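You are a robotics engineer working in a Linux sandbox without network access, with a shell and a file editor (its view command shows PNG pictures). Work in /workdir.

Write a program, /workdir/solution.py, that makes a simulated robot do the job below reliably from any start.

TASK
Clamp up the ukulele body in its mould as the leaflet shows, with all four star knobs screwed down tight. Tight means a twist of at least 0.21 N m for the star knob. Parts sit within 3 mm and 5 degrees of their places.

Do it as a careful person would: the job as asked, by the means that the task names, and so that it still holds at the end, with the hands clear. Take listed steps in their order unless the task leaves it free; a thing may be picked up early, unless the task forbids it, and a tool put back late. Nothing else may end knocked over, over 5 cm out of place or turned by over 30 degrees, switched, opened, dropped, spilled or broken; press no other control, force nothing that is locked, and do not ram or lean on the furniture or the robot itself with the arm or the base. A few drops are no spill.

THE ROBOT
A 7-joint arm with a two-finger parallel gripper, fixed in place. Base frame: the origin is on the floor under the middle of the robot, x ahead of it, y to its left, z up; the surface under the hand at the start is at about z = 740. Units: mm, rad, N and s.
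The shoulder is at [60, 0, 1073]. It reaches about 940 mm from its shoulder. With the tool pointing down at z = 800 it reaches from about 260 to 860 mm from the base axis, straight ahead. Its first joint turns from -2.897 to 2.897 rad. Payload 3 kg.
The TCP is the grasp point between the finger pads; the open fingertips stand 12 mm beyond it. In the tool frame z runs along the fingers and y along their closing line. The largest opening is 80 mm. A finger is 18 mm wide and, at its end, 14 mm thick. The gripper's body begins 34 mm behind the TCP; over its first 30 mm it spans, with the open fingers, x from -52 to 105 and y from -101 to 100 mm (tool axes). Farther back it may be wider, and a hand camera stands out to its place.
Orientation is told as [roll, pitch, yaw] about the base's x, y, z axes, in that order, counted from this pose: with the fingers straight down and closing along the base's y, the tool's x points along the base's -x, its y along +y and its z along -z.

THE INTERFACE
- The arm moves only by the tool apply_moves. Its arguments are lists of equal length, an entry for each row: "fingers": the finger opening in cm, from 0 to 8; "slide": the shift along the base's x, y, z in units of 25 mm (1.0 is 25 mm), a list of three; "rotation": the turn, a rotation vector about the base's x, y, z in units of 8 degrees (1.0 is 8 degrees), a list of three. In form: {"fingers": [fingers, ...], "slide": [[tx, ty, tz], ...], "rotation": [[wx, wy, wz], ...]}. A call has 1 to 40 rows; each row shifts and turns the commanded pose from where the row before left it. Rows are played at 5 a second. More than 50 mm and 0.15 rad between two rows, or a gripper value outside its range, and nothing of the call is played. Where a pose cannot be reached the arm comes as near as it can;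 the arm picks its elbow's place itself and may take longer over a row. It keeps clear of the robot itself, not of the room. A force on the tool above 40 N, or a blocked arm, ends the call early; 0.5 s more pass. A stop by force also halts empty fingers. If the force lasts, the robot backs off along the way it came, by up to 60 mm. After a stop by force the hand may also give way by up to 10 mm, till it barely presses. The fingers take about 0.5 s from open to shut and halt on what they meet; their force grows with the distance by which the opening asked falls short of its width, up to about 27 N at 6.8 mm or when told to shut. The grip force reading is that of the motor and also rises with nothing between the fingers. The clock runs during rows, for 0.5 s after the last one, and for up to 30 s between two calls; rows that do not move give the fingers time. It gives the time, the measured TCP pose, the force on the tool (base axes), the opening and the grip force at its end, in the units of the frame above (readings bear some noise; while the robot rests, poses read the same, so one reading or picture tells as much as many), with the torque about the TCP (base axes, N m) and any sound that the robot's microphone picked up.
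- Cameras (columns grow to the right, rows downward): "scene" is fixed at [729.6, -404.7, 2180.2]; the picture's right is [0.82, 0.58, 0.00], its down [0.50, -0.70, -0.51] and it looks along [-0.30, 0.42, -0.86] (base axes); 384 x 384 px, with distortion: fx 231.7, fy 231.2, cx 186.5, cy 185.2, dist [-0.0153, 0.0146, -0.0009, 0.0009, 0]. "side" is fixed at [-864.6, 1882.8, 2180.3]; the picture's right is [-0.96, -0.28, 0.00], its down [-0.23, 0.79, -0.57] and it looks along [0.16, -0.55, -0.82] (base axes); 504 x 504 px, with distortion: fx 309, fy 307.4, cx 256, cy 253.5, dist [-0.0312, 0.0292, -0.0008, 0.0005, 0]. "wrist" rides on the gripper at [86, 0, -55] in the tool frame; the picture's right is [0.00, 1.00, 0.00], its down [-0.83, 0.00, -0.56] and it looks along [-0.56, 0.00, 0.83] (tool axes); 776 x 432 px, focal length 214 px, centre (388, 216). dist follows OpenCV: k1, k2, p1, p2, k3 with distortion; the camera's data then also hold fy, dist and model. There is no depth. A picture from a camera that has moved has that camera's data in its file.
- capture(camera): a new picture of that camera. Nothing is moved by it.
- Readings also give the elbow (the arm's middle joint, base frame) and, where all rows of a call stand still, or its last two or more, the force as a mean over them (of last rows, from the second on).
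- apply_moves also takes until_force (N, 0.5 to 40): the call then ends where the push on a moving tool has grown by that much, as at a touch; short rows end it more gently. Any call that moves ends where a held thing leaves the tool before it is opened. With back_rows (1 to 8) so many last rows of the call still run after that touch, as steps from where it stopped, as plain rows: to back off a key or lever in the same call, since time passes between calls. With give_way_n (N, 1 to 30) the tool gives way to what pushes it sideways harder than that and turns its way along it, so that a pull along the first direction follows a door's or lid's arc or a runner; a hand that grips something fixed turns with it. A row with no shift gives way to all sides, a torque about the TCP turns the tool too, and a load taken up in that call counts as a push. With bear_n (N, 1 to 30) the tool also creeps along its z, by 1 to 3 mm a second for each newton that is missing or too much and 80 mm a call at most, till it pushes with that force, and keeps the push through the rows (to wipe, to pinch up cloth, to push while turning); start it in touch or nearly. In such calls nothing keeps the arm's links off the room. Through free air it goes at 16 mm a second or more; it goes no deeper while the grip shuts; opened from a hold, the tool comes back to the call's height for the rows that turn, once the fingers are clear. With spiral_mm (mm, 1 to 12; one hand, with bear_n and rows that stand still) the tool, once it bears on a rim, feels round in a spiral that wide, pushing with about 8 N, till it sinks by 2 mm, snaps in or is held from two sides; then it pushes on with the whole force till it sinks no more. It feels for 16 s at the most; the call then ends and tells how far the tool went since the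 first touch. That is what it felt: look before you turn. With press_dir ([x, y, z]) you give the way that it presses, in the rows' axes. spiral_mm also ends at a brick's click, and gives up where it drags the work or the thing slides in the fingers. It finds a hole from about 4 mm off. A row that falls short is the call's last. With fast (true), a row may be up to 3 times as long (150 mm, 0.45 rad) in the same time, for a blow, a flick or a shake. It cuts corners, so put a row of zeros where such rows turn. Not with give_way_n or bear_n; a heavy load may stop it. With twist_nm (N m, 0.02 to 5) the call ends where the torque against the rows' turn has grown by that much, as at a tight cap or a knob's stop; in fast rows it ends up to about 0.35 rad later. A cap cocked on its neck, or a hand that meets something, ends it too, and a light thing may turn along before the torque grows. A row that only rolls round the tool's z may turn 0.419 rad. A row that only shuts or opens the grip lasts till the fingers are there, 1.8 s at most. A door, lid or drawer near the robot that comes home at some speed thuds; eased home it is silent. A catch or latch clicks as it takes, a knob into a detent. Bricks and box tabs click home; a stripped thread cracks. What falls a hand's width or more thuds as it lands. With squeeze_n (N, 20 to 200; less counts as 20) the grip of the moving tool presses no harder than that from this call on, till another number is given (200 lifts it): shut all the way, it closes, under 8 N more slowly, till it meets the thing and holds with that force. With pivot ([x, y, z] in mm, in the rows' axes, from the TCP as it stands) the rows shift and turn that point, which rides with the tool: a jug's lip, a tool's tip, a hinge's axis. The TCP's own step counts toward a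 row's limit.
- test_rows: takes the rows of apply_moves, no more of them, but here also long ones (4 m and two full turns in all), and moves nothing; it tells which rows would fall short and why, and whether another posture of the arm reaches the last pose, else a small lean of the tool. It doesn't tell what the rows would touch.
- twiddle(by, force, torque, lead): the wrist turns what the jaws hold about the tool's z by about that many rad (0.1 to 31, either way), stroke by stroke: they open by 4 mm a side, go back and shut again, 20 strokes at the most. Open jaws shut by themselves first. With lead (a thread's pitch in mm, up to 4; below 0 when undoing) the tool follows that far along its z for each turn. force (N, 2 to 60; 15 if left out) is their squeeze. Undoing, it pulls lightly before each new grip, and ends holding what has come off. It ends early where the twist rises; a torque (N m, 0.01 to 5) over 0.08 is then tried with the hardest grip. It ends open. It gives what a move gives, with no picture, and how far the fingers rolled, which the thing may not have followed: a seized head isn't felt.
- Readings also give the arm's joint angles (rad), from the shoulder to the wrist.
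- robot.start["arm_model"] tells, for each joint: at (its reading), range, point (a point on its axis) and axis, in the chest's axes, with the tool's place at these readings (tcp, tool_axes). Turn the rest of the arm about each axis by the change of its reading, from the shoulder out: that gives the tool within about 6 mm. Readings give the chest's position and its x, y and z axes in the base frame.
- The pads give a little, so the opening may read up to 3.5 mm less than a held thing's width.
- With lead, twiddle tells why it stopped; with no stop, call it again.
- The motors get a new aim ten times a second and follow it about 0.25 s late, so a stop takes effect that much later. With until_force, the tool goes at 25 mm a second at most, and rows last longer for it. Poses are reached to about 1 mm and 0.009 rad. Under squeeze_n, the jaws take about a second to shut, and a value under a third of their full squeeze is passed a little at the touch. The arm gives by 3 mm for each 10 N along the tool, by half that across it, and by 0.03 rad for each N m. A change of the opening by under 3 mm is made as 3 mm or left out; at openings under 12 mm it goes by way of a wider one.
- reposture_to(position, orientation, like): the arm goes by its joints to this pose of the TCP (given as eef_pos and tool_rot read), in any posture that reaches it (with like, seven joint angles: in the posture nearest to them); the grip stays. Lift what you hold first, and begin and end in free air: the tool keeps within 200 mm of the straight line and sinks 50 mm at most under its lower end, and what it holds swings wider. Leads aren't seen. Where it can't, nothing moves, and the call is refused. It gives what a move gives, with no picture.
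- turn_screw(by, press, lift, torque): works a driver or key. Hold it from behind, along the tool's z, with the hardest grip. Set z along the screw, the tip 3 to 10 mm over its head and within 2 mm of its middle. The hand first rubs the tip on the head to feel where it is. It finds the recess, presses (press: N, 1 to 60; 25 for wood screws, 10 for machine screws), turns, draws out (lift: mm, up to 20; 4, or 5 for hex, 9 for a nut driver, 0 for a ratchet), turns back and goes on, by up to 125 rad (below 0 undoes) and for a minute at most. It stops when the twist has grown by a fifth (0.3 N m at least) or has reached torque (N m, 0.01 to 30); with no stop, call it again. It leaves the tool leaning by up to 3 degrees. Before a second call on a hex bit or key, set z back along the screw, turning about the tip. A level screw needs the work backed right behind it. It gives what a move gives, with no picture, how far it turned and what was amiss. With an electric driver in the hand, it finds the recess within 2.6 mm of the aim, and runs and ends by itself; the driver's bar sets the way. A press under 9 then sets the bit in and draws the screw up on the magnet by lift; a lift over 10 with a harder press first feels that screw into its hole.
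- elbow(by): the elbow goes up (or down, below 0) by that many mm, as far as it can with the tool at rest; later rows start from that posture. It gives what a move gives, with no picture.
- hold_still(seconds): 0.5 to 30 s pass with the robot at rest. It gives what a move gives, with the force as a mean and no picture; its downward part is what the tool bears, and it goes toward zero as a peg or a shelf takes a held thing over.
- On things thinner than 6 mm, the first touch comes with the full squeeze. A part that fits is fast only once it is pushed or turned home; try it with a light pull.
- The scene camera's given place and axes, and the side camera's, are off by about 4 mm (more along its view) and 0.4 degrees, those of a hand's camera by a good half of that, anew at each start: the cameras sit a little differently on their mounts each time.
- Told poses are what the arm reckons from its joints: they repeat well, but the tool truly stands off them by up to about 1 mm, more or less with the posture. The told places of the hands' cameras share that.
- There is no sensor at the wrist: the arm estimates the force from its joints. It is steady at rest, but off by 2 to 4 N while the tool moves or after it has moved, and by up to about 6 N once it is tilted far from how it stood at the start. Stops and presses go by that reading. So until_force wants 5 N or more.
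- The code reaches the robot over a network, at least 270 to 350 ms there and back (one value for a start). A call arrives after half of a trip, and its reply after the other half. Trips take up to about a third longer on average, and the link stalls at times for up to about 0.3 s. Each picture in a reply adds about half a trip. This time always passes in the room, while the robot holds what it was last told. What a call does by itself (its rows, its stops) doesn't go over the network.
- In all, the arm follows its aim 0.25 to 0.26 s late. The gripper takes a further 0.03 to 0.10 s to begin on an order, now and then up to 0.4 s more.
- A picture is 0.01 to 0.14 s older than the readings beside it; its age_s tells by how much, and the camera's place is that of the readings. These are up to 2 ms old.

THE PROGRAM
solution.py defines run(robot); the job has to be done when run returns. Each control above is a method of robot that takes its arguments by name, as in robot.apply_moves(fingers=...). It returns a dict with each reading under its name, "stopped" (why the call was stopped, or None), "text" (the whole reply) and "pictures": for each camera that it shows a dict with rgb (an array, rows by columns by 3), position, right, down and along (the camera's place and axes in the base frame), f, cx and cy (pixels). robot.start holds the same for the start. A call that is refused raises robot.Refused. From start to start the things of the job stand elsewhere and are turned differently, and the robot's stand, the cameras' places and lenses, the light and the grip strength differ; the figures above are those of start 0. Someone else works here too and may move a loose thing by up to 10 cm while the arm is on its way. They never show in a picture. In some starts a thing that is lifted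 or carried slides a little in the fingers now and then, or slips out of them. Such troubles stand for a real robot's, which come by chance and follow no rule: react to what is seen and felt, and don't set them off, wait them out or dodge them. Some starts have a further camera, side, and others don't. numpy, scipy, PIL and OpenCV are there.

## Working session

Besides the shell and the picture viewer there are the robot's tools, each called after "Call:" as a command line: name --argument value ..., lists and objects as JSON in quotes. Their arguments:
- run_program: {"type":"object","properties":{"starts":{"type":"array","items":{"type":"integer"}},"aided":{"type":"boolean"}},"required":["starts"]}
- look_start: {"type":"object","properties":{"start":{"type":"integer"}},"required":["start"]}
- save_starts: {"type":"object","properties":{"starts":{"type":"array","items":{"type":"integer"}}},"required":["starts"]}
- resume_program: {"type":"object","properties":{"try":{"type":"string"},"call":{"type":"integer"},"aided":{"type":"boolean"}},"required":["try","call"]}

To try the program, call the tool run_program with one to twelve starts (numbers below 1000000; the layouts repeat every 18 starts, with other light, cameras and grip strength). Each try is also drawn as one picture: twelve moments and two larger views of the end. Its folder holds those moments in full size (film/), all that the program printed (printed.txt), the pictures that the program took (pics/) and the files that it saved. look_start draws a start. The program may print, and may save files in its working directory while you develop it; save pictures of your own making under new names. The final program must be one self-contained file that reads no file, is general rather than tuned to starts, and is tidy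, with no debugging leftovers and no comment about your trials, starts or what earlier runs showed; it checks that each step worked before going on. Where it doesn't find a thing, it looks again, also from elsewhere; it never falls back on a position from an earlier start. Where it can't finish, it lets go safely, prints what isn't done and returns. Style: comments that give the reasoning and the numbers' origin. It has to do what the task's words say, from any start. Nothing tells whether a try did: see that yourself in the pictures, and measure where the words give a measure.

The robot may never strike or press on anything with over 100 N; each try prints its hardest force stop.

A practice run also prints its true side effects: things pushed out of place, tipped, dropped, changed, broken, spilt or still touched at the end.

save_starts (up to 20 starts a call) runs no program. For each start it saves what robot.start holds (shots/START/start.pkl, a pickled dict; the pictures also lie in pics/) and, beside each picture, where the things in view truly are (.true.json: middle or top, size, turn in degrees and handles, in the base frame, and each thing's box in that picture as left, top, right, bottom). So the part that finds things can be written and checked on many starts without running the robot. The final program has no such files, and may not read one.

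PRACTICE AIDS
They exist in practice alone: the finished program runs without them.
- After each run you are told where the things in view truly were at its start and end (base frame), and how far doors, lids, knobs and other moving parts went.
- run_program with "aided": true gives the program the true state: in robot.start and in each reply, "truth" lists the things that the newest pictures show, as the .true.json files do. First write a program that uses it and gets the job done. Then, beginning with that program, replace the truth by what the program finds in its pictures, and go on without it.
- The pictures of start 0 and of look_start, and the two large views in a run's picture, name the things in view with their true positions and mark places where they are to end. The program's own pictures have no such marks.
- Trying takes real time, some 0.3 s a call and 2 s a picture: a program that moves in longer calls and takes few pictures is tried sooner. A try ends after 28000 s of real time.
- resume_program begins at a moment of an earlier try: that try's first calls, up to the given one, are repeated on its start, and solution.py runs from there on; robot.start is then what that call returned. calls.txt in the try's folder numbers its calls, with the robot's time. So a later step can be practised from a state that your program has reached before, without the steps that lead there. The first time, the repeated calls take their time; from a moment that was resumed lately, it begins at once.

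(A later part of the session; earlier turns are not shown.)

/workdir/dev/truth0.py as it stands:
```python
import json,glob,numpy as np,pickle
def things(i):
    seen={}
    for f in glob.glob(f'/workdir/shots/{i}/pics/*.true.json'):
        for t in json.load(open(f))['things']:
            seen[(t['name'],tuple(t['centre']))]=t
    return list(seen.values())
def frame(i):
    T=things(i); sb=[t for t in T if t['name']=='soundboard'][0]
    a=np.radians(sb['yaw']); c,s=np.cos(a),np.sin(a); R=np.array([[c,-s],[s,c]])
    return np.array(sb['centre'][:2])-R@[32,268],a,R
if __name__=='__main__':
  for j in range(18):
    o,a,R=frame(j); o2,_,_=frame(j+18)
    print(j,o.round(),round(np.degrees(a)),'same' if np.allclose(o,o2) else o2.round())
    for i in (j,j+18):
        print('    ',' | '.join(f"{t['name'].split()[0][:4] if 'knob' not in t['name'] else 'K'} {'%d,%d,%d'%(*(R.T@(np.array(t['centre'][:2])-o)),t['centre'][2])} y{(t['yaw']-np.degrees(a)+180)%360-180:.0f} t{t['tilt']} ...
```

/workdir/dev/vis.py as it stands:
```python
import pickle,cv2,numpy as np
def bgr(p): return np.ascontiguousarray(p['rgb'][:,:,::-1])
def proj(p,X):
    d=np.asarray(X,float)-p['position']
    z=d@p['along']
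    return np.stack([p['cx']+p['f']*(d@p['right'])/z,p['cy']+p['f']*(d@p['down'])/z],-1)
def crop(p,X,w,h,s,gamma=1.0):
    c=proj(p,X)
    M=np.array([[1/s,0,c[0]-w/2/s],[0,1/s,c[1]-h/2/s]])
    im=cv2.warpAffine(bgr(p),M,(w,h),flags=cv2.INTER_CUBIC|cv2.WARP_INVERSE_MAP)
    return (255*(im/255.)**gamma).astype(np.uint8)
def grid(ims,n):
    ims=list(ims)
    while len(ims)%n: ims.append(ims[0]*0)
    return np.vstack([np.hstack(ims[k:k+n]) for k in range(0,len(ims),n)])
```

View /workdir/v/a.png

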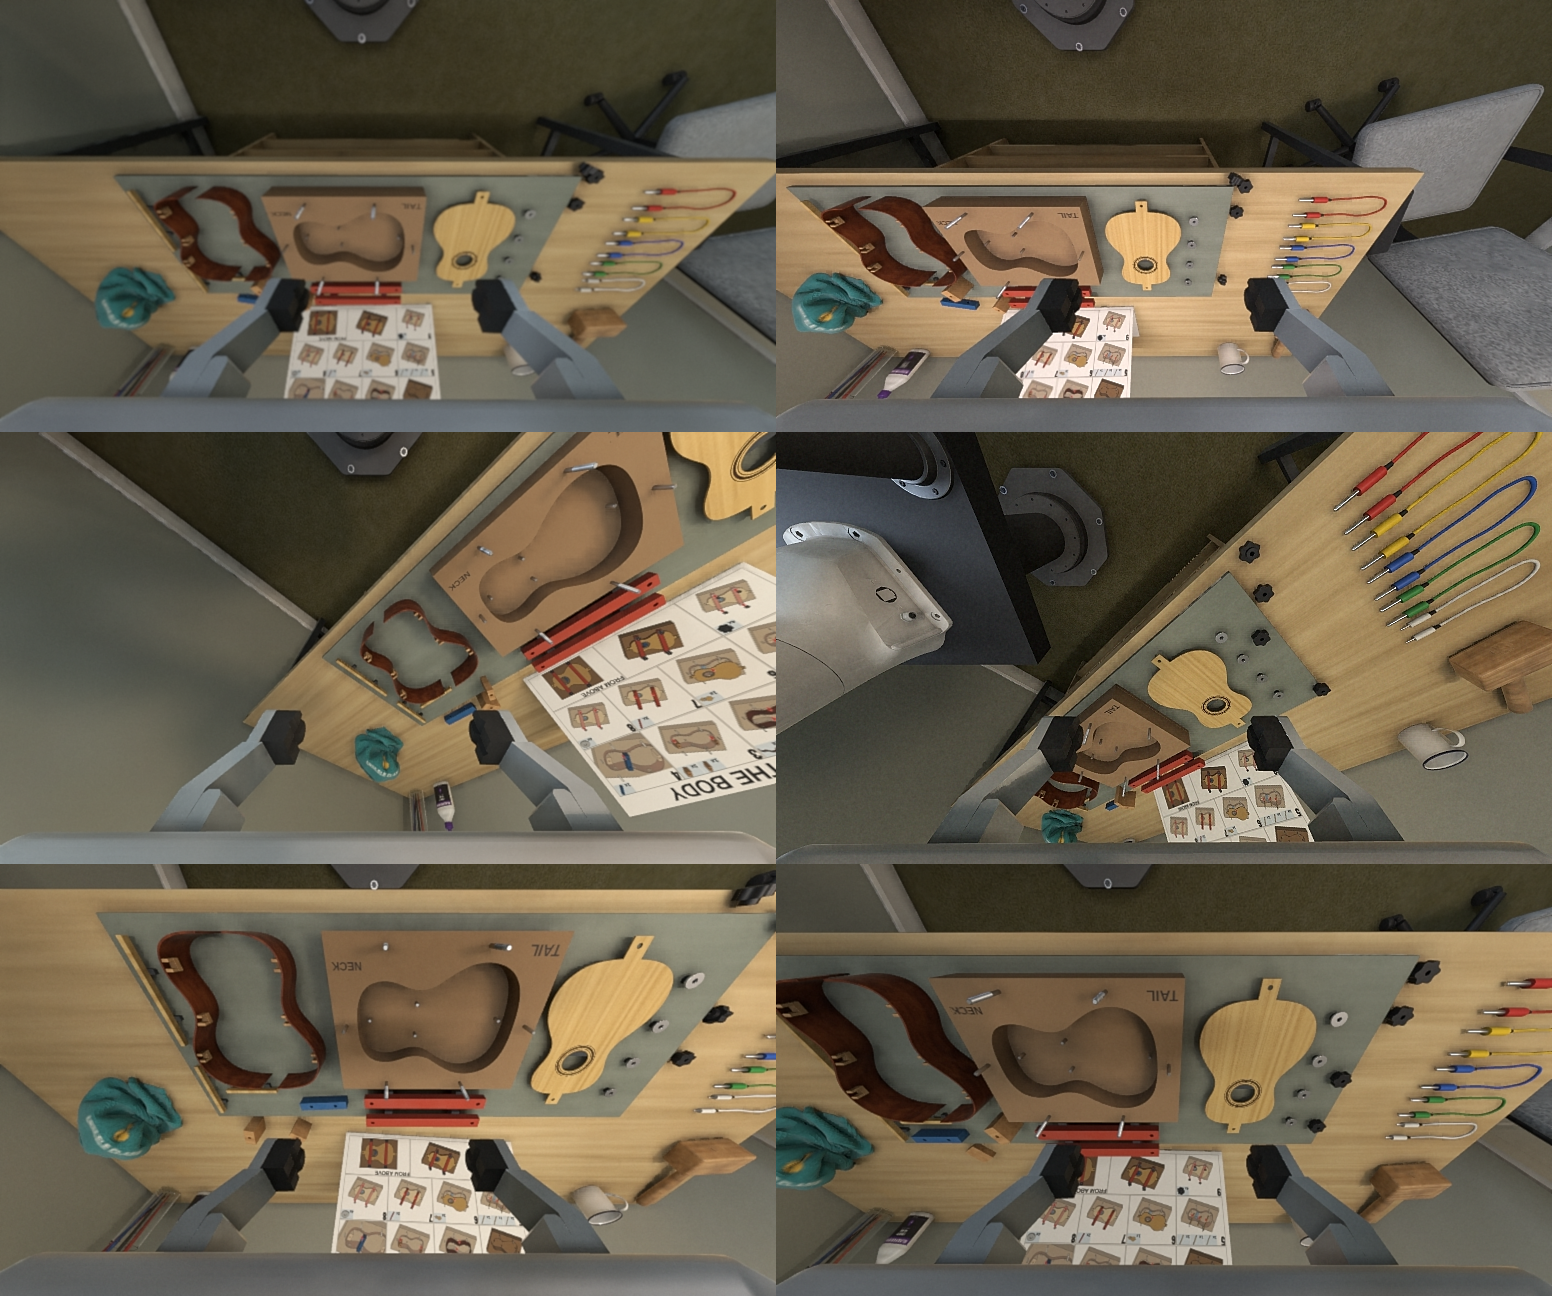

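```bash
cd /workdir
cat > dev/a_head.py <<'EOF'
import itertools

import cv2
import numpy as np
from scipy.interpolate import CubicSpline
from scipy.spatial.transform import Rotation

# ----------------------------------------------------------------------------
# Poses: 4 x 4 matrices, mm and rad
# ----------------------------------------------------------------------------
X, Y, Z = np.eye(3)
DOWN = np.diag([-1.0, 1.0, -1.0])       # the tool's axes when tool_rot reads zero
deg = np.radians


def unit(v):
    v = np.asarray(v, float)
    return v / np.maximum(np.linalg.norm(v, axis=-1, keepdims=True), 1e-12)


def rot(vector):
    return Rotation.from_rotvec(vector).as_matrix()


def rotvec(matrix):
    return Rotation.from_matrix(matrix).as_rotvec()


def pose(p=(0, 0, 0), R=None):
    T = np.eye(4)
    T[:3, 3] = p
    if R is not None:
        T[:3, :3] = R
    return T


def flat(x, y, z, yaw=0.0):
    return pose((x, y, z), rot(Z * yaw))


def inv(T):
    return pose(-T[:3, :3].T @ T[:3, 3], T[:3, :3].T)


def carry(T, points):
    return np.asarray(points, float) @ T[:3, :3].T + T[:3, 3]


def shifted(T, by):
    return pose(T[:3, 3] + by, T[:3, :3])


def raised(T, by):
    return shifted(T, Z * by)


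def nudged(T, step):
    """T after a shift step[:3] and a turn step[3:] about its own origin."""
    return pose(T[:3, 3] + step[:3], rot(step[3:]) @ T[:3, :3])


def gap(A, B):
    """The step that takes pose A to pose B."""
    return np.r_[B[:3, 3] - A[:3, 3], rotvec(B[:3, :3] @ A[:3, :3].T)]


def apart(A, B):
    """Distance and angle between two poses."""
    step = gap(A, B)
    return np.linalg.norm(step[:3]), np.linalg.norm(step[3:])


def yaw_of(T):
    return np.arctan2(T[1, 0], T[0, 0])


def wrap(angle):
    return (angle + np.pi) % (2 * np.pi) - np.pi


EOF
cat > dev/b_shape.py <<'EOF'
# ----------------------------------------------------------------------------
# Shapes: every thing is a stack of prisms
# ----------------------------------------------------------------------------
def circle(x, y, diameter, n=16):
    a = np.arange(n) * 2 * np.pi / n
    return np.c_[x + diameter / 2 * np.cos(a), y + diameter / 2 * np.sin(a)]


def rectangle(x0, x1, y0, y1):
    return np.array([[x0, y0], [x1, y0], [x1, y1], [x0, y1]], float)


def anticlockwise(ring):
    ring = np.asarray(ring, float)
    nxt = np.roll(ring, -1, 0)
    return ring if np.sum(ring[:, 0] * nxt[:, 1] - ring[:, 1] * nxt[:, 0]) > 0 else ring[::-1]


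class Prism:
    """An outline with holes, drawn up from z0 to z1. `lines` names the edges worth
    looking for in a picture: t(op), b(ottom), u(pright)."""

    def __init__(self, outline, z0, z1, holes=(), lines="tbu"):
        rings = [anticlockwise(outline)] + [anticlockwise(h)[::-1] for h in holes]
        self.z0, self.z1, self.lines = z0, z1, lines
        self.a = np.vstack(rings)
        self.d = np.vstack([np.roll(r, -1, 0) - r for r in rings])
        self.length = np.linalg.norm(self.d, axis=1)
        self.normal = unit(self.d[:, ::-1] * [1, -1])
        first = np.cumsum([0] + [len(r) for r in rings])
        self.before = np.concatenate([np.roll(np.arange(len(r)), 1) + k for r, k in zip(rings, first)])
        self.sharp = np.sum(self.normal * self.normal[self.before], 1) < np.cos(deg(50))
        self.low, self.high = np.r_[self.a.min(0), z0], np.r_[self.a.max(0), z1]

    def along_outline(self, spacing):
        ends = np.cumsum(self.length)
        count = max(4, int(ends[-1] / spacing))
        s = (np.arange(count) + 0.5) * ends[-1] / count
        k = np.searchsorted(ends, s)
        return self.a[k] + self.d[k] * (1 - (ends[k] - s) / self.length[k])[:, None], k

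    def edges(self, eye, spacing):
        """Points on the edges that face the eye, their directions, the way out of the
        body at each, and whether it lies on the contour (only one of its faces shows)."""
        facing = np.sum((eye[:2] - self.a) * self.normal, 1) > 0
        xy, k = self.along_outline(spacing)
        rows = [np.zeros((0, 10))]
        for letter, z, up in (("t", self.z1, 1), ("b", self.z0, -1)):
            if letter in self.lines:
                cap = (eye[2] - z) * up > 0
                one = np.ones(len(k))
                row = np.c_[xy, z * one, unit(self.d[k]), 0 * one, self.normal[k], up * one, facing[k] != cap]
                rows.append(row[facing[k] | cap])
        if "u" in self.lines:
            contour = facing != facing[self.before]
            count = max(2, int((self.z1 - self.z0) / spacing))
            z = self.z0 + (np.arange(count) + 0.5) / count * (self.z1 - self.z0)
            for i in np.flatnonzero(contour | (facing & self.sharp)):
                out = unit(self.normal[i] + self.normal[self.before[i]])
                row = np.tile(np.r_[self.a[i], 0, Z, out, 0, contour[i]], (count, 1))
                row[:, 2] = z
                rows.append(row)
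        return np.vstack(rows)

    def covers(self, xy):
        """Which points lie within the outline (even-odd rule)."""
        dy = xy[:, None, 1] - self.a[:, 1]
        across = (dy < 0) != (dy < self.d[:, 1])
        slope = self.d[:, 0] / np.where(self.d[:, 1] == 0, 1, self.d[:, 1])
        return np.sum(across & (xy[:, None, 0] < self.a[:, 0] + dy * slope), 1) % 2 == 1

    def hides(self, points, eye):
        """Which points the prism hides from the eye."""
        ray = eye - points
        ray[np.abs(ray) < 1e-9] = 1e-9
        t0, t1 = (self.low - points) / ray, (self.high - points) / ray
        enter, leave = np.minimum(t0, t1).max(1), np.maximum(t0, t1).min(1)
        hidden = np.zeros(len(points), bool)
        near = np.flatnonzero((leave > np.maximum(enter, 0)) & (enter < 1))
        if len(near):
            p, r = points[near], ray[near]
            wx, wy = self.a[:, 0] - p[:, :1], self.a[:, 1] - p[:, 1:2]
            det = r[:, :1] * self.d[:, 1] - r[:, 1:2] * self.d[:, 0] + 1e-12
            t = (wx * self.d[:, 1] - wy * self.d[:, 0]) / det
            s = (wx * r[:, 1:2] - wy * r[:, :1]) / det
            z = p[:, 2:] + t * r[:, 2:]
            wall = (t > 0) & (t < 1) & (s >= 0) & (s <= 1) & (z > self.z0) & (z < self.z1)
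            middle = (np.maximum(enter[near], 0) + np.minimum(leave[near], 1)) / 2
            hidden[near] = wall.any(1) | self.covers((p + r * middle[:, None])[:, :2])
        return hidden

    def distance(self, points):
        """Signed distance of points from the prism."""
        w = points[:, None, :2] - self.a
        s = np.clip(np.sum(w * self.d, 2) / self.length ** 2, 0, 1)
        side = np.sqrt(np.sum((w - s[..., None] * self.d) ** 2, 2).min(1))
        side[self.covers(points[:, :2])] *= -1
        end = np.maximum(self.z0 - points[:, 2], points[:, 2] - self.z1)
        return np.hypot(np.maximum(side, 0), np.maximum(end, 0)) + np.minimum(np.maximum(side, end), 0)


def box(x0, x1, y0, y1, z0, z1, **more):
    return Prism(rectangle(x0, x1, y0, y1), z0, z1, **more)


def brick(dx, dy, dz, **more):
    return box(-dx / 2, dx / 2, -dy / 2, dy / 2, -dz / 2, dz / 2, **more)


def hidden_by(bodies, points, eye):
    """Which points any of the (prisms, pose) pairs hides from the eye."""
    hidden = np.zeros(len(points), bool)
    for prisms, T in bodies:
        back = inv(T)
        local, local_eye = carry(back, points), carry(back, eye)
        for prism in prisms:
            hidden |= prism.hides(local, local_eye)
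    return hidden


EOF
cat > dev/tri.py <<'EOF'
import sys; sys.path.insert(0,'/workdir/dev')
from vis import *
def ortho(p,z,x0,x1,y0,y1,s):
    # rows = x, cols = y
    xs=np.arange(x0,x1,1/s); ys=np.arange(y0,y1,1/s)
    G=np.stack(np.broadcast_arrays(xs[:,None],ys[None,:],z),-1)
    uv=proj(p,G).astype(np.float32)
    return cv2.remap(bgr(p),uv[...,0],uv[...,1],cv2.INTER_CUBIC)
def ray(p,u,v):
    d=p['along']+p['right']*(u-p['cx'])/p['f']+p['down']*(v-p['cy'])/p['f']; return d/np.linalg.norm(d)
def tri(obs):
    A=np.zeros((3,3));b=np.zeros(3)
    for p,u,v in obs:
        d=ray(p,u,v);M=np.eye(3)-np.outer(d,d);A+=M;b+=M@p['position']
    return np.linalg.solve(A,b)
EOF
python3 -c "
import sys; sys.path.insert(0,'dev')
from tri import *
np.set_printoptions(precision=1,suppress=True)
L=pickle.load(open('runs/004_start0/scan.pkl','rb'))
def un(k,X,x,y,s=2,w=760,h=620):
    p=L[k]['pic'];c=proj(p,X);return (p,c[0]+(x-w/2)/s,c[1]+(y-h/2)/s)
C=[428,20,790]
F={'pinA':((322,257),(329,983-620)),'pinB':((321,362),(426,983-620)),'neck':((165,308),(376,1120-620)),'tail':((598,312),(377,705-620)),'rimT':((748,313),None),
'stA':((207,68),(164,1086-620)),'stB':((510,72),(144,802-620)),'stC':((203,550),(590,1087-620)),'stD':((505,551),(612,803-620)),'rimNb':((66,308),(376,1200-620)),
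'cavN':((100,308),(376,1171-620)),'cavT':((654,310),(377,644-620)),'flN':((146,308),(376,1136-620)),'flT':((609,310),(377,691-620))}
for n,(a,b) in F.items():
    if b: print(n,tri([un(19,C,*a),un(22,C,*b)])-[428,20,0])
"
```

```text
pinA [ -6.8  -8.1 931. ]
pinB [ 16.8 -18.9 847.9]
neck [ -1.1 -77.6 831.7]
tail [ -0.   94.5 800.4]
stA [-124.5  -88.6  764.7]
stB [-120.3   65.2  768.9]
stC [ 84.6 -62.5 834.9]
stD [ 90.5  47.7 824.5]
rimNb [  -1.3 -122.   819.7]
cavN [ -1.1 -96.6 838.3]
cavT [ -0.4 117.5 801.8]
flN [ -1.2 -87.4 826.3]
flT [ -0.7 115.4 770.2]
```

```bash
cd /workdir; cat > dev/d_vision.py <<'EOF'
# ----------------------------------------------------------------------------
# Seeing: shapes are fitted to the edges in the hand camera's pictures
# ----------------------------------------------------------------------------
class Mount:
    """What the camera's told pose lacks: true = told @ fix."""

    def __init__(self):
        self.fix = np.eye(4)


class View:
    def __init__(self, picture, tool, opening, mount):
        self.rgb = np.asarray(picture["rgb"])
        image = self.rgb.astype(np.float32)
        # Brightness and grain differ between cameras: scale to one mean, smooth lightly.
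        self.image = cv2.GaussianBlur(image * (110.0 / image.mean()), (0, 0), 0.6)
        u, _, vt = np.linalg.svd(np.c_[picture["right"], picture["down"], picture["along"]])
        self.told = pose(picture["position"], u @ vt)
        self.f, self.centre = picture["f"], np.array([picture["cx"], picture["cy"]])
        self.tool, self.opening, self.mount = tool, opening, mount

    @property
    def camera(self):
        return self.told @ self.mount.fix

    @property
    def eye(self):
        return self.camera[:3, 3]

    def project(self, points):
        c = carry(inv(self.camera), points)
        return self.centre + self.f * c[..., :2] / np.maximum(c[..., 2:], 1.0)

    def rays(self, pixels):
        xy = (np.asarray(pixels, float) - self.centre) / self.f
        return unit(np.concatenate([xy, np.ones_like(xy[..., :1])], -1)) @ self.camera[:3, :3].T

    def inside(self, pixels, margin=4):
        size = np.array(self.rgb.shape[1::-1])
        return np.all((pixels > margin) & (pixels < size - 1 - margin), -1)

    def colours(self, pixels):
        uv = np.asarray(pixels, np.float32)
        flat_uv = uv.reshape(-1, 2)
        # remap takes maps of limited size, so the points are folded into rows.
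        padded = np.zeros((len(flat_uv) // 1024 + 1, 1024, 2), np.float32)
        padded.reshape(-1, 2)[:len(flat_uv)] = flat_uv
        out = cv2.remap(self.image, padded, None, cv2.INTER_LINEAR, borderMode=cv2.BORDER_REPLICATE)
        return out.reshape(-1, 3)[:len(flat_uv)].reshape(uv.shape[:-1] + (3,))

    def hand(self):
        return [(hand_shadow(self.opening), self.tool @ HAND_SHADOW_FRAME)]


class Edges:
    """The visible edge points of a body in a view, with their normals in the picture."""

    def __init__(self, view, prisms, T, others=(), spacing=3.0, past_hand=True):
        eye = carry(inv(T), view.eye)
        parts = [prism.edges(eye, spacing) for prism in prisms]
        rows = np.vstack(parts)
        owner = np.repeat(np.arange(len(parts)), [len(p) for p in parts])
        keep = view.inside(view.project(carry(T, rows[:, :3])))
        rows, owner = rows[keep], owner[keep]
        # Sight is tested from just outside the edge, so that its own faces don't hide it.
        probe = rows[:, :3] + 0.15 * rows[:, 6:9] + 0.5 * unit(eye - rows[:, :3])
        bodies = [(prisms, T)] + list(others) + (view.hand() if past_hand else [])
        keep = ~hidden_by(bodies, carry(T, probe), view.eye)
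        rows, owner = rows[keep], owner[keep]
        points = carry(T, rows[:, :3])
        pixels = view.project(points)
        along = view.project(points + rows[:, 3:6] @ T[:3, :3].T) - pixels
        # An edge seen end on has no direction in the picture.
        keep = np.linalg.norm(along, axis=1) > 0.25 * view.f / np.linalg.norm(points - view.eye, axis=1)
        self.view, self.owner, self.rows = view, owner[keep], rows[keep]
        self.local, self.contour = rows[keep, :3], rows[keep, 9] > 0
        self.pixels, self.along = pixels[keep], unit(along[keep])
        normal = self.along[:, ::-1] * [1, -1]
        out = view.project(points[keep] + 0.3 * rows[keep, 6:9] @ T[:3, :3].T) - self.pixels
        self.normal = normal * np.where(np.sum(normal * out, 1) < 0, -1, 1)[:, None]

    def search(self, reach):
        """Finds the colour step nearest to each point, within `reach` pixels of it."""
        s = np.arange(-reach - 1, reach + 1.01, 0.5)
        line = self.pixels[:, None] + s[:, None] * self.normal[:, None]
        profile = sum(self.view.colours(line + k * self.along[:, None]) for k in (-1.5, 0, 1.5)) / 3
        step = np.linalg.norm(profile[:, 2:] - profile[:, :-2], axis=2)
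        left, mid, right = step[:, :-2], step[:, 1:-1], step[:, 2:]
        s = s[2:-2]
        # Beyond some 25 grey levels a stronger step is no likelier to be the right one.
        score = np.tanh(mid / 25) * np.exp(-0.5 * (s / (0.7 * reach)) ** 2) * (mid >= left) * (mid > right)
        k = score.argmax(1)
        i = np.arange(len(k))
        bend = np.minimum(left[i, k] - 2 * mid[i, k] + right[i, k], -1e-6)
        self.offset = s[k] + np.clip(0.25 * (left[i, k] - right[i, k]) / bend, -0.5, 0.5)
        self.strength = np.clip((mid[i, k] - 3) / 12, 0, 1) * (score[i, k] > 0)
        self.found = self.pixels + self.offset[:, None] * self.normal
        return self

    def misfit(self, T):
        """Pixels from each point, with the body at T, to its step; and how that changes
        per mm that the point moves in the room."""
        camera = self.view.camera
        points = carry(T, self.local)
        c = carry(inv(camera), points)
        xy = c[:, :2] / c[:, 2:]
        error = np.sum((self.found - self.view.centre - self.view.f * xy) * self.normal, 1)
        slope = np.c_[self.normal, -np.sum(self.normal * xy, 1)] * self.view.f / c[:, 2:]
        return error, slope @ camera[:3, :3].T, points

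    def weights(self, error, reach):
        return self.strength * np.clip(1 - (error / (0.6 + 0.8 * reach)) ** 2, 0, 1) ** 2

    def agreeing(self):
        return (np.abs(self.offset) < 1.0) & (self.strength > 0.15)


EOF
cat > dev/lib.py <<'EOF'
import glob,os,pickle,sys,json
_g=globals()
for _f in sorted(glob.glob('/workdir/dev/[a-w]_*.py')):
    exec(compile(open(_f).read(),_f,'exec'),_g)
np.set_printoptions(precision=2,suppress=True,linewidth=170)
def tool_of(r): return pose(r['eef_pos'],Rotation.from_euler('xyz',r['tool_rot']).as_matrix()@DOWN)
def load(path,mount=None):
    L=pickle.load(open(path,'rb')); mount=mount or Mount()
    V=[View(l['pic'],tool_of(l['r']),l['r']['opening'],mount) for l in L]
    for v,l in zip(V,L): v.truth=l.get('truth')
    return V
def grid(ims,n):
    ims=list(ims)
    while len(ims)%n: ims.append(ims[0]*0)
    return np.vstack([np.hstack(ims[k:k+n]) for k in range(0,len(ims),n)])
def show(v,C,w,h,s,bodies=(),gamma=.7,others=(),past_hand=True,spacing=2.0,pts=None,text=None):
    c=v.project(np.array(C,float))
    M=np.array([[1/s,0,c[0]-w/2/s],[0,1/s,c[1]-h/2/s]])
    im=cv2.warpAffine(np.ascontiguousarray(v.rgb[:,:,::-1]),M,(w,h),flags=cv2.INTER_CUBIC|cv2.WARP_INVERSE_MAP)
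    im=(255*(im/255.)**gamma).astype(np.uint8)
    def dot(p,col):
        q=(p-c)*s+[w/2,h/2]
        if np.all(np.abs(q)<1e4): cv2.circle(im,tuple(int(x) for x in np.round(q*16)),16,col,-1,cv2.LINE_AA,4)
    for k,(b,T) in enumerate(bodies):
        e=Edges(v,b,T,list(others)+[x for j,x in enumerate(bodies) if j!=k],spacing,past_hand)
        for p in e.pixels: dot(p,(0,255,0))
    if pts is not None:
        for p in v.project(pts): dot(p,(255,0,255))
    if text: cv2.putText(im,str(text),(3,14),0,.5,(0,255,255),1,cv2.LINE_AA)
    return im
EOF
cat > dev/c_parts.py <<'EOF'
HAND_SHADOW_FRAME = pose(R=np.c_[Y, Z, X])
def hand_shadow(opening):
    g = opening / 2
    finger = np.array([[g - 1, 13], [g + 15.5, 13], [g + 16, -6], [g + 30, -26], [g + 32, -60], [g + 4, -60], [g + 4, -28], [g + 8, -22], [g + 6, -10], [g - 1, -10]])
    return [Prism(finger, -10.5, 10.5), Prism(finger * [-1, 1], -10.5, 10.5), box(-104, 104, -100, -34, -22, 22)]
EOF
cat > dev/m1.py <<'EOF'
exec(open('/workdir/dev/lib.py').read())
V=load('runs/004_start0/scan.pkl'); mount=V[0].mount
T=flat(428,20,0); top=799.; dx,dy=118.,152.
use=[2,3,4,10,11,12,18,19,20,21,22,23,24,25]
mount.fix=pose((0,-2.8,4.1))
def model(): return [box(-dx,dx,-dy,dy,753,top,lines='tu')]
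for reach in (8,6,4,3,2,2,1.5,1.5):
    E=[Edges(V[k],model(),T).search(reach) for k in use]
    Js,rs,ws=[],[],[]
    for e in E:
        err,sl,P=e.misfit(T); cam=e.view.camera; R=cam[:3,:3]
        J=np.c_[sl,np.cross(P-T[:3,3]-Z*top,sl),-sl@R,-np.cross(P-cam[:3,3],sl)@R,sl[:,0]*np.sign(e.local[:,0]),sl[:,1]*np.sign(e.local[:,1])]
        Js.append(J);rs.append(err);ws.append(e.weights(err,reach))
    J,r,w=np.vstack(Js),np.concatenate(rs),np.concatenate(ws)
    pr=np.r_[[1e-4]*3,1e8,1e8,1,[.01]*3,[100]*3,1e4,1e4]
    H=J.T@(J*w[:,None])+np.diag(pr); s=np.linalg.solve(H,J.T@(w*r))
    T=flat(T[0,3]+s[0],T[1,3]+s[1],0,yaw_of(T)+s[5]); top+=s[2]; mount.fix=mount.fix@pose(s[6:9],rot(s[9:12]))
    print(reach,T[:2,3],np.degrees(yaw_of(T)).round(2),round(top,2),mount.fix[:3,3],np.degrees(rotvec(mount.fix[:3,:3])),np.sqrt(np.sum(w*r*r)/w.sum()).round(3),w.mean().round(2))
print(np.sqrt(np.diag(np.linalg.inv(H))))
print(inv(V[3].tool)@V[3].camera)
pickle.dump(mount.fix,open('dev/fix0.pkl','wb'))
EOF
python3 dev/m1.py
```

```text
8 [427.34  19.32] 0.05 798.32 [ 0.31 -0.5   5.81] [ 0.15  0.11 -0.32] 2.124 0.74
6 [427.23  19.35] 0.03 797.99 [ 0.37 -0.09  6.23] [ 0.19  0.12 -0.38] 0.494 0.95
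4 [427.2   19.33] 0.03 797.83 [ 0.37 -0.09  6.39] [ 0.2   0.12 -0.39] 0.313 0.96
3 [427.2   19.33] 0.03 797.79 [ 0.37 -0.09  6.42] [ 0.2   0.12 -0.39] 0.283 0.95
2 [427.19  19.32] 0.03 797.78 [ 0.37 -0.1   6.43] [ 0.2   0.12 -0.39] 0.26 0.93
2 [427.19  19.32] 0.03 797.78 [ 0.37 -0.1   6.43] [ 0.2   0.12 -0.39] 0.26 0.93
1.5 [427.19  19.32] 0.03 797.78 [ 0.37 -0.1   6.43] [ 0.2   0.12 -0.39] 0.249 0.92
1.5 [427.19  19.32] 0.03 797.78 [ 0.37 -0.09  6.42] [ 0.2   0.12 -0.39] 0.249 0.92
[0.04 0.04 0.31 0.   0.   0.   0.06 0.1  0.31 0.   0.   0.   0.01 0.01]
[[  0.01  -0.83  -0.56  83.26]
 [  1.     0.01   0.    -0.14]
 [  0.    -0.56   0.83 -49.26]
 [  0.     0.     0.     1.  ]]
```

```bash
cd /workdir; cat > dev/mlib.py <<'EOF'
exec(open('/workdir/dev/lib.py').read())
def refit(views,build,th,T,sig=None,reaches=(4,3,2,1.5,1.5),others=(),spacing=2.0,free_view=0):
    """fit the dict th of shape parameters"""
    names=list(th); x=np.array([th[k] for k in names],float); x0=x.copy()
    sg=np.array([(sig or {}).get(k,5.0) for k in names])
    for reach in reaches:
        P=build(dict(zip(names,x)))
        Ps=[build(dict(zip(names,x+0.05*np.eye(len(x))[j]))) for j in range(len(x))]
        Js,rs,ws=[],[],[]
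        for v in views:
            e=Edges(v,P,T,others,spacing)
            if len(e.local)<3: continue
            e.search(reach); err,sl,_=e.misfit(T); sl=sl@T[:3,:3]
            J=np.zeros((len(err),len(x)))
            for o,p in enumerate(P):
                m=np.flatnonzero(e.owner==o)
                if not len(m): continue
                w=e.local[m,None,:2]-p.a; s=np.clip(np.sum(w*p.d,2)/p.length**2,0,1)
                k=np.sum((w-s[...,None]*p.d)**2,2).argmin(1); s=s[np.arange(len(m)),k]; zf=(e.local[m,2]-p.z0)/(p.z1-p.z0)
                for j,Q in enumerate(Ps):
                    q=Q[o]; new=np.c_[q.a[k]+q.d[k]*s[:,None],q.z0+zf*(q.z1-q.z0)]
                    J[m,j]=np.sum((new-e.local[m])*sl[m],1)/0.05
            Js.append(J);rs.append(err);ws.append(e.weights(err,reach))
        J,r,w=np.vstack(Js),np.concatenate(rs),np.concatenate(ws)
        H=J.T@(J*w[:,None])+np.diag(1/sg**2); x=x+np.linalg.solve(H,J.T@(w*r)-(x-x0)/sg**2)
    sd=np.sqrt(np.diag(np.linalg.inv(H)))*.5
    print('rms',np.sqrt(np.sum(w*r*r)/w.sum()).round(2),'w',w.mean().round(2),' '.join(f'{k}={v:.2f}'+(f'(±{s:.1f})' if s>.15 else '') for k,v,s in zip(names,x,sd)))
    return dict(zip(names,x))
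def half_curve(ctrl,n=60):
    """closed symmetric spline through half-outline points (x>=0) from neck to tail"""
    c=np.array(ctrl,float); full=np.vstack([c,(c[-2:0:-1]*[-1,1]),c[:1]])
    t=np.r_[0,np.cumsum(np.linalg.norm(np.diff(full,axis=0),axis=1))]
    sp=CubicSpline(t,full,bc_type='periodic'); s=np.linspace(0,t[-1],2*n,endpoint=False)
    return sp(s),unit(sp(s,1))[:,::-1]*[1,-1]
EOF
cat > dev/m2.py <<'EOF'
exec(open('/workdir/dev/mlib.py').read())
V=load('runs/004_start0/scan.pkl'); V[0].mount.fix=pickle.load(open('dev/fix0.pkl','rb'))
T=flat(427.19,19.32,0,deg(.03))
use=[V[k] for k in [2,3,4,10,11,12,18,19,20,21,22,23,24,25]]
c0=np.array([(0,-118),(20,-117.3),(40,-112.5),(53,-103),(60.5,-90),(63,-77),(61,-61),(55.5,-44),(51.4,-25),(54,-8),(63,9),(74,28),(82,45),(84.6,60),(82,78),(73,96),(58,108.5),(40,114.5),(20,116.8),(0,117.3)])
tan=np.gradient(c0,axis=0); nrm=unit(tan[:,::-1]*[1,-1]); nrm[0]=(0,-1); nrm[-1]=(0,1)
def ctrl(t): return c0+nrm*np.array([t[f'c{i}'] for i in range(len(c0))])[:,None]
def build(t):
    cav=half_curve(ctrl(t))[0]+[t['cx'],0]
    P=[Prism(rectangle(-118,118,-152,152),t['floor'],t['top'],holes=[cav],lines='t'),Prism(cav,t['floor']-1,t['floor'],lines='t')]
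    for y in (t['sy1'],t['sy2']):
        for s in (-1,1): P.append(Prism(circle(s*t['sx'],y,t['sd']),t['top'],t['sz']))
    for y in (t['ry1'],t['ry2']): P.append(Prism(circle(0,y,t['rd']),t['top'],t['rz']))
    P.append(Prism(circle(0,t['ny'],t['pd']),t['floor'],t['nz']));P.append(Prism(circle(0,t['ty'],t['pd']),t['floor'],t['tz']))
    for s in (-1,1): P.append(Prism(circle(s*t['wx'],t['wy'],t['pd']),t['floor'],t['wz']))
    return P
th=dict(floor=759,top=797.8,cx=0,sx=104,sy1=-73,sy2=55,sd=6,sz=846,ry1=-135,ry2=135,rd=5,rz=822,ny=-103,ty=107,pd=5,nz=775,tz=775,wx=25,wy=-27,wz=775)
th.update({f'c{i}':0 for i in range(len(c0))})
th=refit(use,build,th,T,reaches=(5,4,3,3,2,2,1.5,1.5),spacing=1.5)
print(ctrl(th).round(2).tolist())
pickle.dump((th,ctrl(th)),open('dev/mould.pkl','wb'))
P=build(th)
cv2.imwrite('v/a.png',grid([show(V[20],[428,50,790],760,560,2.4,[(P,T)],spacing=3),show(V[21],[428,-20,790],760,560,2.4,[(P,T)],spacing=3)],2))
EOF
python3 dev/m2.py
```

```text
rms 0.27 w 0.91 floor=761.99 top=797.78 cx=-0.02 sx=103.07 sy1=-73.97 sy2=56.08 sd=5.70 sz=845.31 ry1=-134.07 ry2=134.07 rd=5.83 rz=822.82 ny=-100.22 ty=104.14 pd=4.10 nz=776.14 tz=776.15 wx=24.94 wy=-26.39 wz=775.88 c0=-0.80 c1=-0.95 c2=-1.06 c3=-0.19 c4=-0.24 c5=-0.78 c6=-0.73 c7=-1.13 c8=-0.32 c9=0.79 c10=2.00 c11=2.65 c12=1.24 c13=0.13 c14=-0.13 c15=-0.93 c16=-1.40 c17=-0.87 c18=-0.23 c19=-0.08
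[[0.0, -117.2], [19.87, -116.36], [39.58, -111.52], [52.86, -102.87], [60.28, -89.91], [62.22, -76.99], [60.29, -61.16], [54.41, -44.29], [51.08, -25.01], [54.75, -8.26], [64.75, 8.03], [76.35, 26.76], [83.17, 44.61], [84.73, 60.0], [81.88, 77.96], [72.27, 95.42], [57.32, 107.28], [39.81, 113.65], [19.98, 116.58], [0.0, 117.22]]
```

View /workdir/v/a.png

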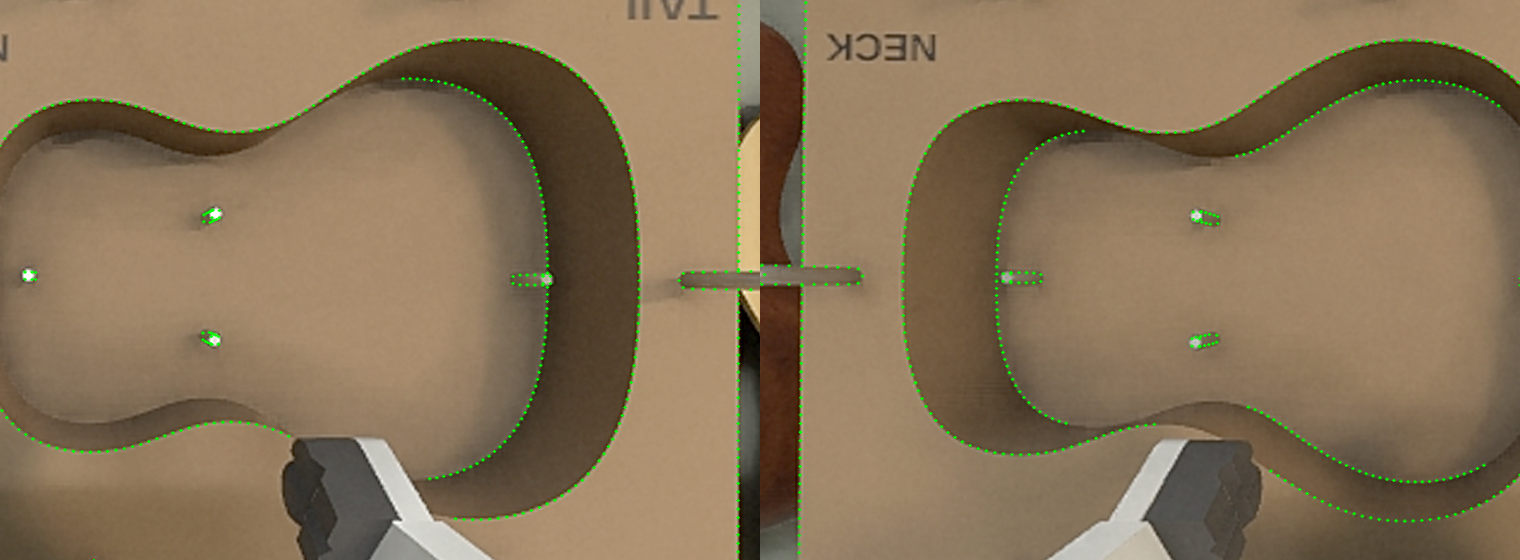

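```bash
cd /workdir; cat > dev/m3.py <<'EOF'
exec(open('/workdir/dev/mlib.py').read())
V=load('runs/004_start0/scan.pkl'); V[0].mount.fix=pickle.load(open('dev/fix0.pkl','rb'))
M=flat(427.19,19.32,0,deg(.03))
mt,ctrl=pickle.load(open('dev/mould.pkl','rb'))
cav,nrm=half_curve(ctrl)
h,hn=cav[:61],nrm[:61]
def side(t,m):
    o=h-hn*t['c']; i=h-hn*(t['c']+t['t'])
    o=o.copy();i=i.copy()
    for a in(o,i): a[0,0]=a[-1,0]=t['g']
    P=[Prism(np.vstack([o,i[::-1]]),t['z0'],t['z1'])]
    for k,xw in (('a',56),('b',49),('c',80)):
        y=t['y'+k]; x=t['x'+k]
        for s in(-1,1): P.append(box(x,xw+4,*sorted((y+s*t['w'],y+s*(t['w']+t['ck']))),t['pb'],t['pt'],lines='t'))
        P.append(box(x,xw+4,y-t['w'],y+t['w'],t['pb'],t['pf'],lines='t'))
    off=np.array([t['ox'+m],t['oy'+m]]); sg=1 if m=='1' else -1
    return [Prism(p.a*[sg,1]+off,p.z0,p.z1,lines=p.lines) for p in P]
def build(t): return side(t,'1')+side(t,'2')
T=M@flat(0,-285,0,-np.pi/2)
th=dict(c=.4,t=2.5,g=.3,z0=752.5,z1=802.5,ya=-76,yb=-9,yc=58,xa=49,xb=41,xc=71,w=4,ck=3,pb=785,pt=802.5,pf=792.5,ox1=15,oy1=0,ox2=-15,oy2=0)
use=[V[k] for k in [0,1,2,13,26,27,28,29,30,31,32]]
th=refit(use,build,th,T,reaches=(5,4,3,3,2,2,1.5,1.5),spacing=1.5)
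P=build(th)
ims=[show(V[k],carry(T,c),380,380,s,b,gamma=.6,spacing=2) for b in ([],[(P,T)]) for k,c,s in ((31,[-70,-76,798],6),(31,[-60,-9,798],6),(31,[-90,58,798],6),(26,[70,-76,798],5))]
cv2.imwrite('v/a.png',grid(ims,4))
EOF
python3 dev/m3.py
```

```text
rms 0.28 w 0.86 c=0.52 t=2.40 g=0.47 z0=753.14 z1=802.79 ya=-76.50 yb=-7.97 yc=58.51 xa=48.81 xb=43.35 xc=70.85 w=4.00 ck=3.48 pb=785.00(±2.5) pt=801.61 pf=790.98 ox1=14.83 oy1=-1.09 ox2=-15.09 oy2=-1.07
```

View /workdir/v/a.png

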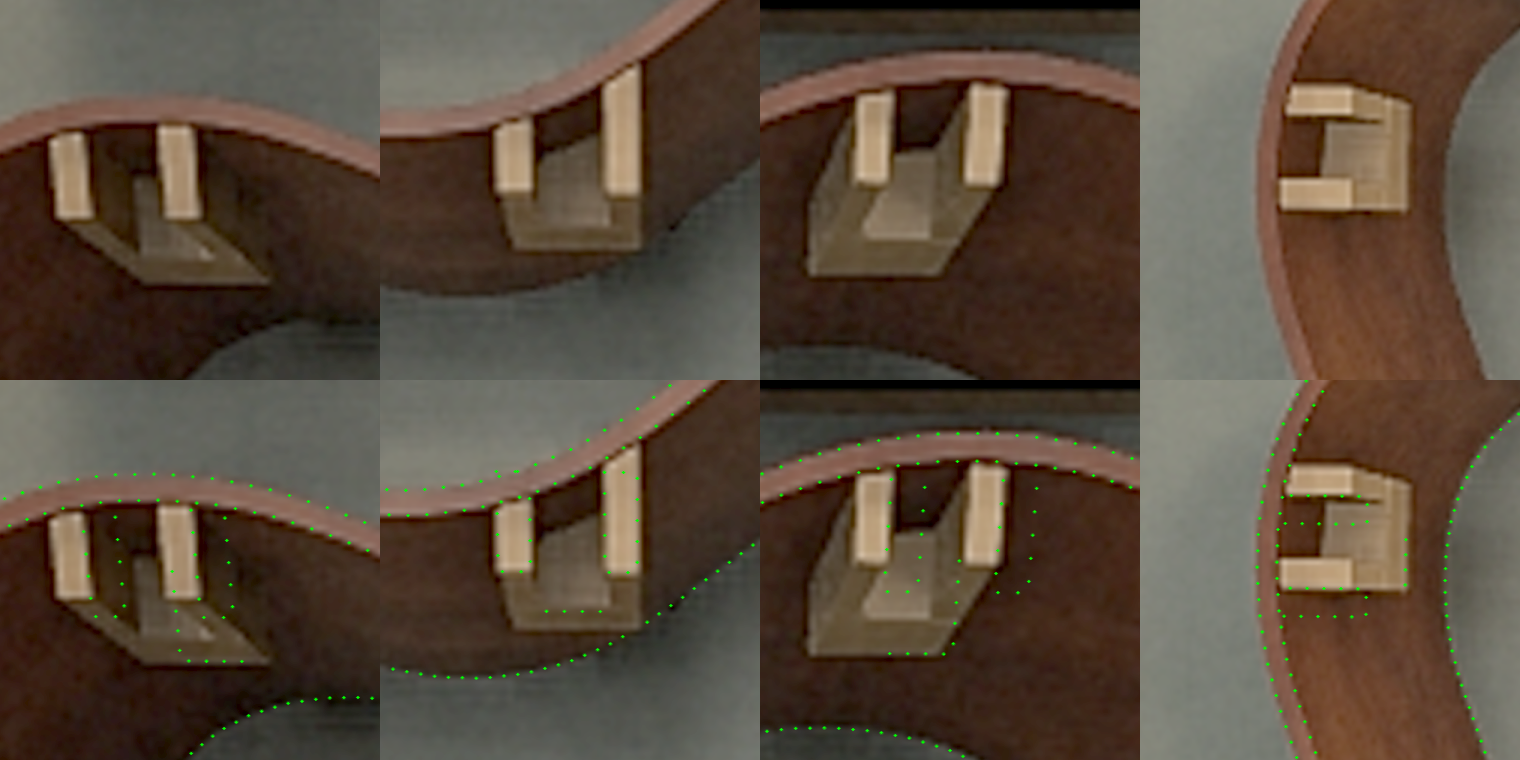

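```bash
cd /workdir; sed -i 's/ya=-76,yb=-9,yc=58,xa=49,xb=41,xc=71,w=4,ck=3,pb=785,pt=802.5,pf=792.5,ox1=15,oy1=0,ox2=-15,oy2=0/ya=-80,yb=-8,yc=55,xa=50.8,xb=43.3,xc=73,w=4,ck=3.3,pb=785,pt=802,pf=792.5,ox1=15,oy1=-1,ox2=-15,oy2=-1/; s/reaches=(5,4,3,3,2,2,1.5,1.5)/reaches=(2,2,2,1.5,1.5)/; s/t\[.pb.\],t\[.pf.\],lines=.t./t["pb"],t["pf"],lines="tb"/' dev/m3.py; python3 dev/m3.py
cat > dev/m4.py <<'EOF'
exec(open('/workdir/dev/mlib.py').read())
V=load('runs/004_start0/scan.pkl'); V[0].mount.fix=pickle.load(open('dev/fix0.pkl','rb'))
M=flat(427.19,19.32,0,deg(.03))
mt,ctrl=pickle.load(open('dev/mould.pkl','rb'))
cav,nrm=half_curve(ctrl)
def sb(t):
    o=cav+nrm*t['c']; h=o[:61]; h=h[h[:,0]>t['tw']+2]
    h=np.vstack([[t['tw'],-t['L']],[t['tw'],o[2,1]],h,[t['tw'],o[58,1]],[t['tw'],t['L']]]) if 0 else np.vstack([[t['tw'],-t['L']],[t['tw'],o[2,1]],o[3:58],[t['tw'],o[58,1]],[t['tw'],t['L']]])
    off=np.array([t['ox'],t['oy']])
    return [Prism(np.vstack([h,h[::-1]*[-1,1]])+off,t['z']-2.5,t['z'],holes=[circle(0,t['hy'],t['hd'],32)+off,circle(0,t['py'],t['pd'])+off,circle(0,-t['py'],t['pd'])+off],lines='t')]
T=M@flat(32,268,0,np.pi/2)
th=refit([V[k] for k in (4,5,6,7,8,9,10)],sb,dict(c=1.3,tw=12,L=145,z=769,hy=-45,hd=42,py=134,pd=7,ox=0,oy=0),T,reaches=(5,4,3,2,2,1.5),spacing=1.2)
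ims=[show(V[5],carry(T,[0,0,769]),500,640,2.2,[(sb(th),T)],spacing=3)]
def bars(t): return [Prism(rectangle(x-t['w']/2,x+t['w']/2,t['oy']-t['L']/2,t['oy']+t['L']/2),t['z0'],t['z1'],holes=[circle(x,t['oy']+s*t['h'],t['d']) for s in(-1,1)],lines='tu') for x in (t['x1'],t['x2'])]
th=refit([V[k] for k in (9,10,11,12,13,17,18,22,25)],bars,dict(x1=157,x2=209,w=24,L=234,oy=0,z0=779,z1=795,h=103,d=7.5),M,spacing=1.2)
def stands(t): return bars(th)+[box(x-t['w']/2,x+t['w']/2,s*t['y']-t['l']/2,s*t['y']+t['l']/2,752.7,t['z']) for x in(157,209) for s in(-1,1)]
t2=refit([V[k] for k in (3,4,9,10,11,12,13,17,18,22,25)],stands,dict(w=28,y=68,l=16,z=778.7),M,spacing=1.2)
ims.append(np.vstack([show(V[k],carry(M,[180,0,780]),1000,320,3.4,[(stands(t2),M)],spacing=3) for k in (11,3)]))
def wash(t): return [Prism(circle(t['x']+70*k,t['y'],t['d'],24),t['z']-3,t['z'],holes=[circle(t['x']+70*k,t['y'],t['h'])],lines='t') for k in range(4)]
refit([V[k] for k in (5,6,7,8,9)],wash,dict(x=-58,y=382,d=22,h=6.6,z=765.7),M,spacing=1)
def brace(t):
    return [box(t['x1']-t['l1']/2,t['x1']+t['l1']/2,t['y1']-t['w']/2,t['y1']+t['w']/2,t['z0'],t['z1']),box(t['x2']-t['l2']/2,t['x2']+t['l2']/2,t['y1']-t['w']/2,t['y1']+t['w']/2,t['z0'],t['z1']),box(t['x3']-t['w']/2,t['x3']+t['w']/2,t['y3']-t['l3']/2,t['y3']+t['l3']/2,t['z0'],t['z1'])]
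refit([V[k] for k in (0,1,13,14,15,16,18,28,30,31,32)],brace,dict(x1=-33,x2=147,x3=147,y1=-428,y3=-345,l1=161,l2=115,l3=100,w=7,z0=761,z1=771),M,reaches=(2,2,1.5),spacing=1.2)
def board(t): return [box(t['x0'],t['x1'],t['y0'],t['y1'],740,t['z'],lines='t')]
refit(V[:19],board,dict(x0=-138,x1=232,y0=-460,y1=460,z=752.7),M,reaches=(2,2,1.5),spacing=5)
cv2.imwrite('v/a.png',np.hstack(ims))
EOF
python3 dev/m4.py
```

```text
rms 0.27 w 0.9 c=0.52 t=2.40 g=0.47 z0=753.14 z1=802.79 ya=-80.03 yb=-7.98 yc=55.01 xa=50.61 xb=43.23 xc=73.34 w=4.02 ck=3.48 pb=785.95 pt=801.60 pf=792.06 ox1=14.83 oy1=-1.09 ox2=-15.09 oy2=-1.07
rms 0.16 w 0.98 c=1.17 tw=12.04 L=145.06 z=768.92 hy=-44.00 hd=43.68 py=134.05 pd=6.34 ox=-0.10 oy=0.25
rms 0.3 w 0.93 x1=157.01 x2=208.99 w=23.50 L=233.44 oy=0.09 z0=779.00(±2.5) z1=794.44 h=103.02 d=7.56
rms 0.39 w 0.83 w=33.44 y=70.01 l=15.35 z=778.44
rms 0.15 w 0.98 x=-58.29 y=381.90 d=21.81 h=6.38 z=765.32
rms 0.3 w 0.91 x1=-33.12 x2=146.87 x3=146.91 y1=-427.86 y3=-344.78 l1=160.25 l2=114.62 l3=99.81 w=6.67 z0=761.16 z1=770.45
rms 0.36 w 0.7 x0=-138.02 x1=231.54 y0=-459.73 y1=459.44 z=752.36
```

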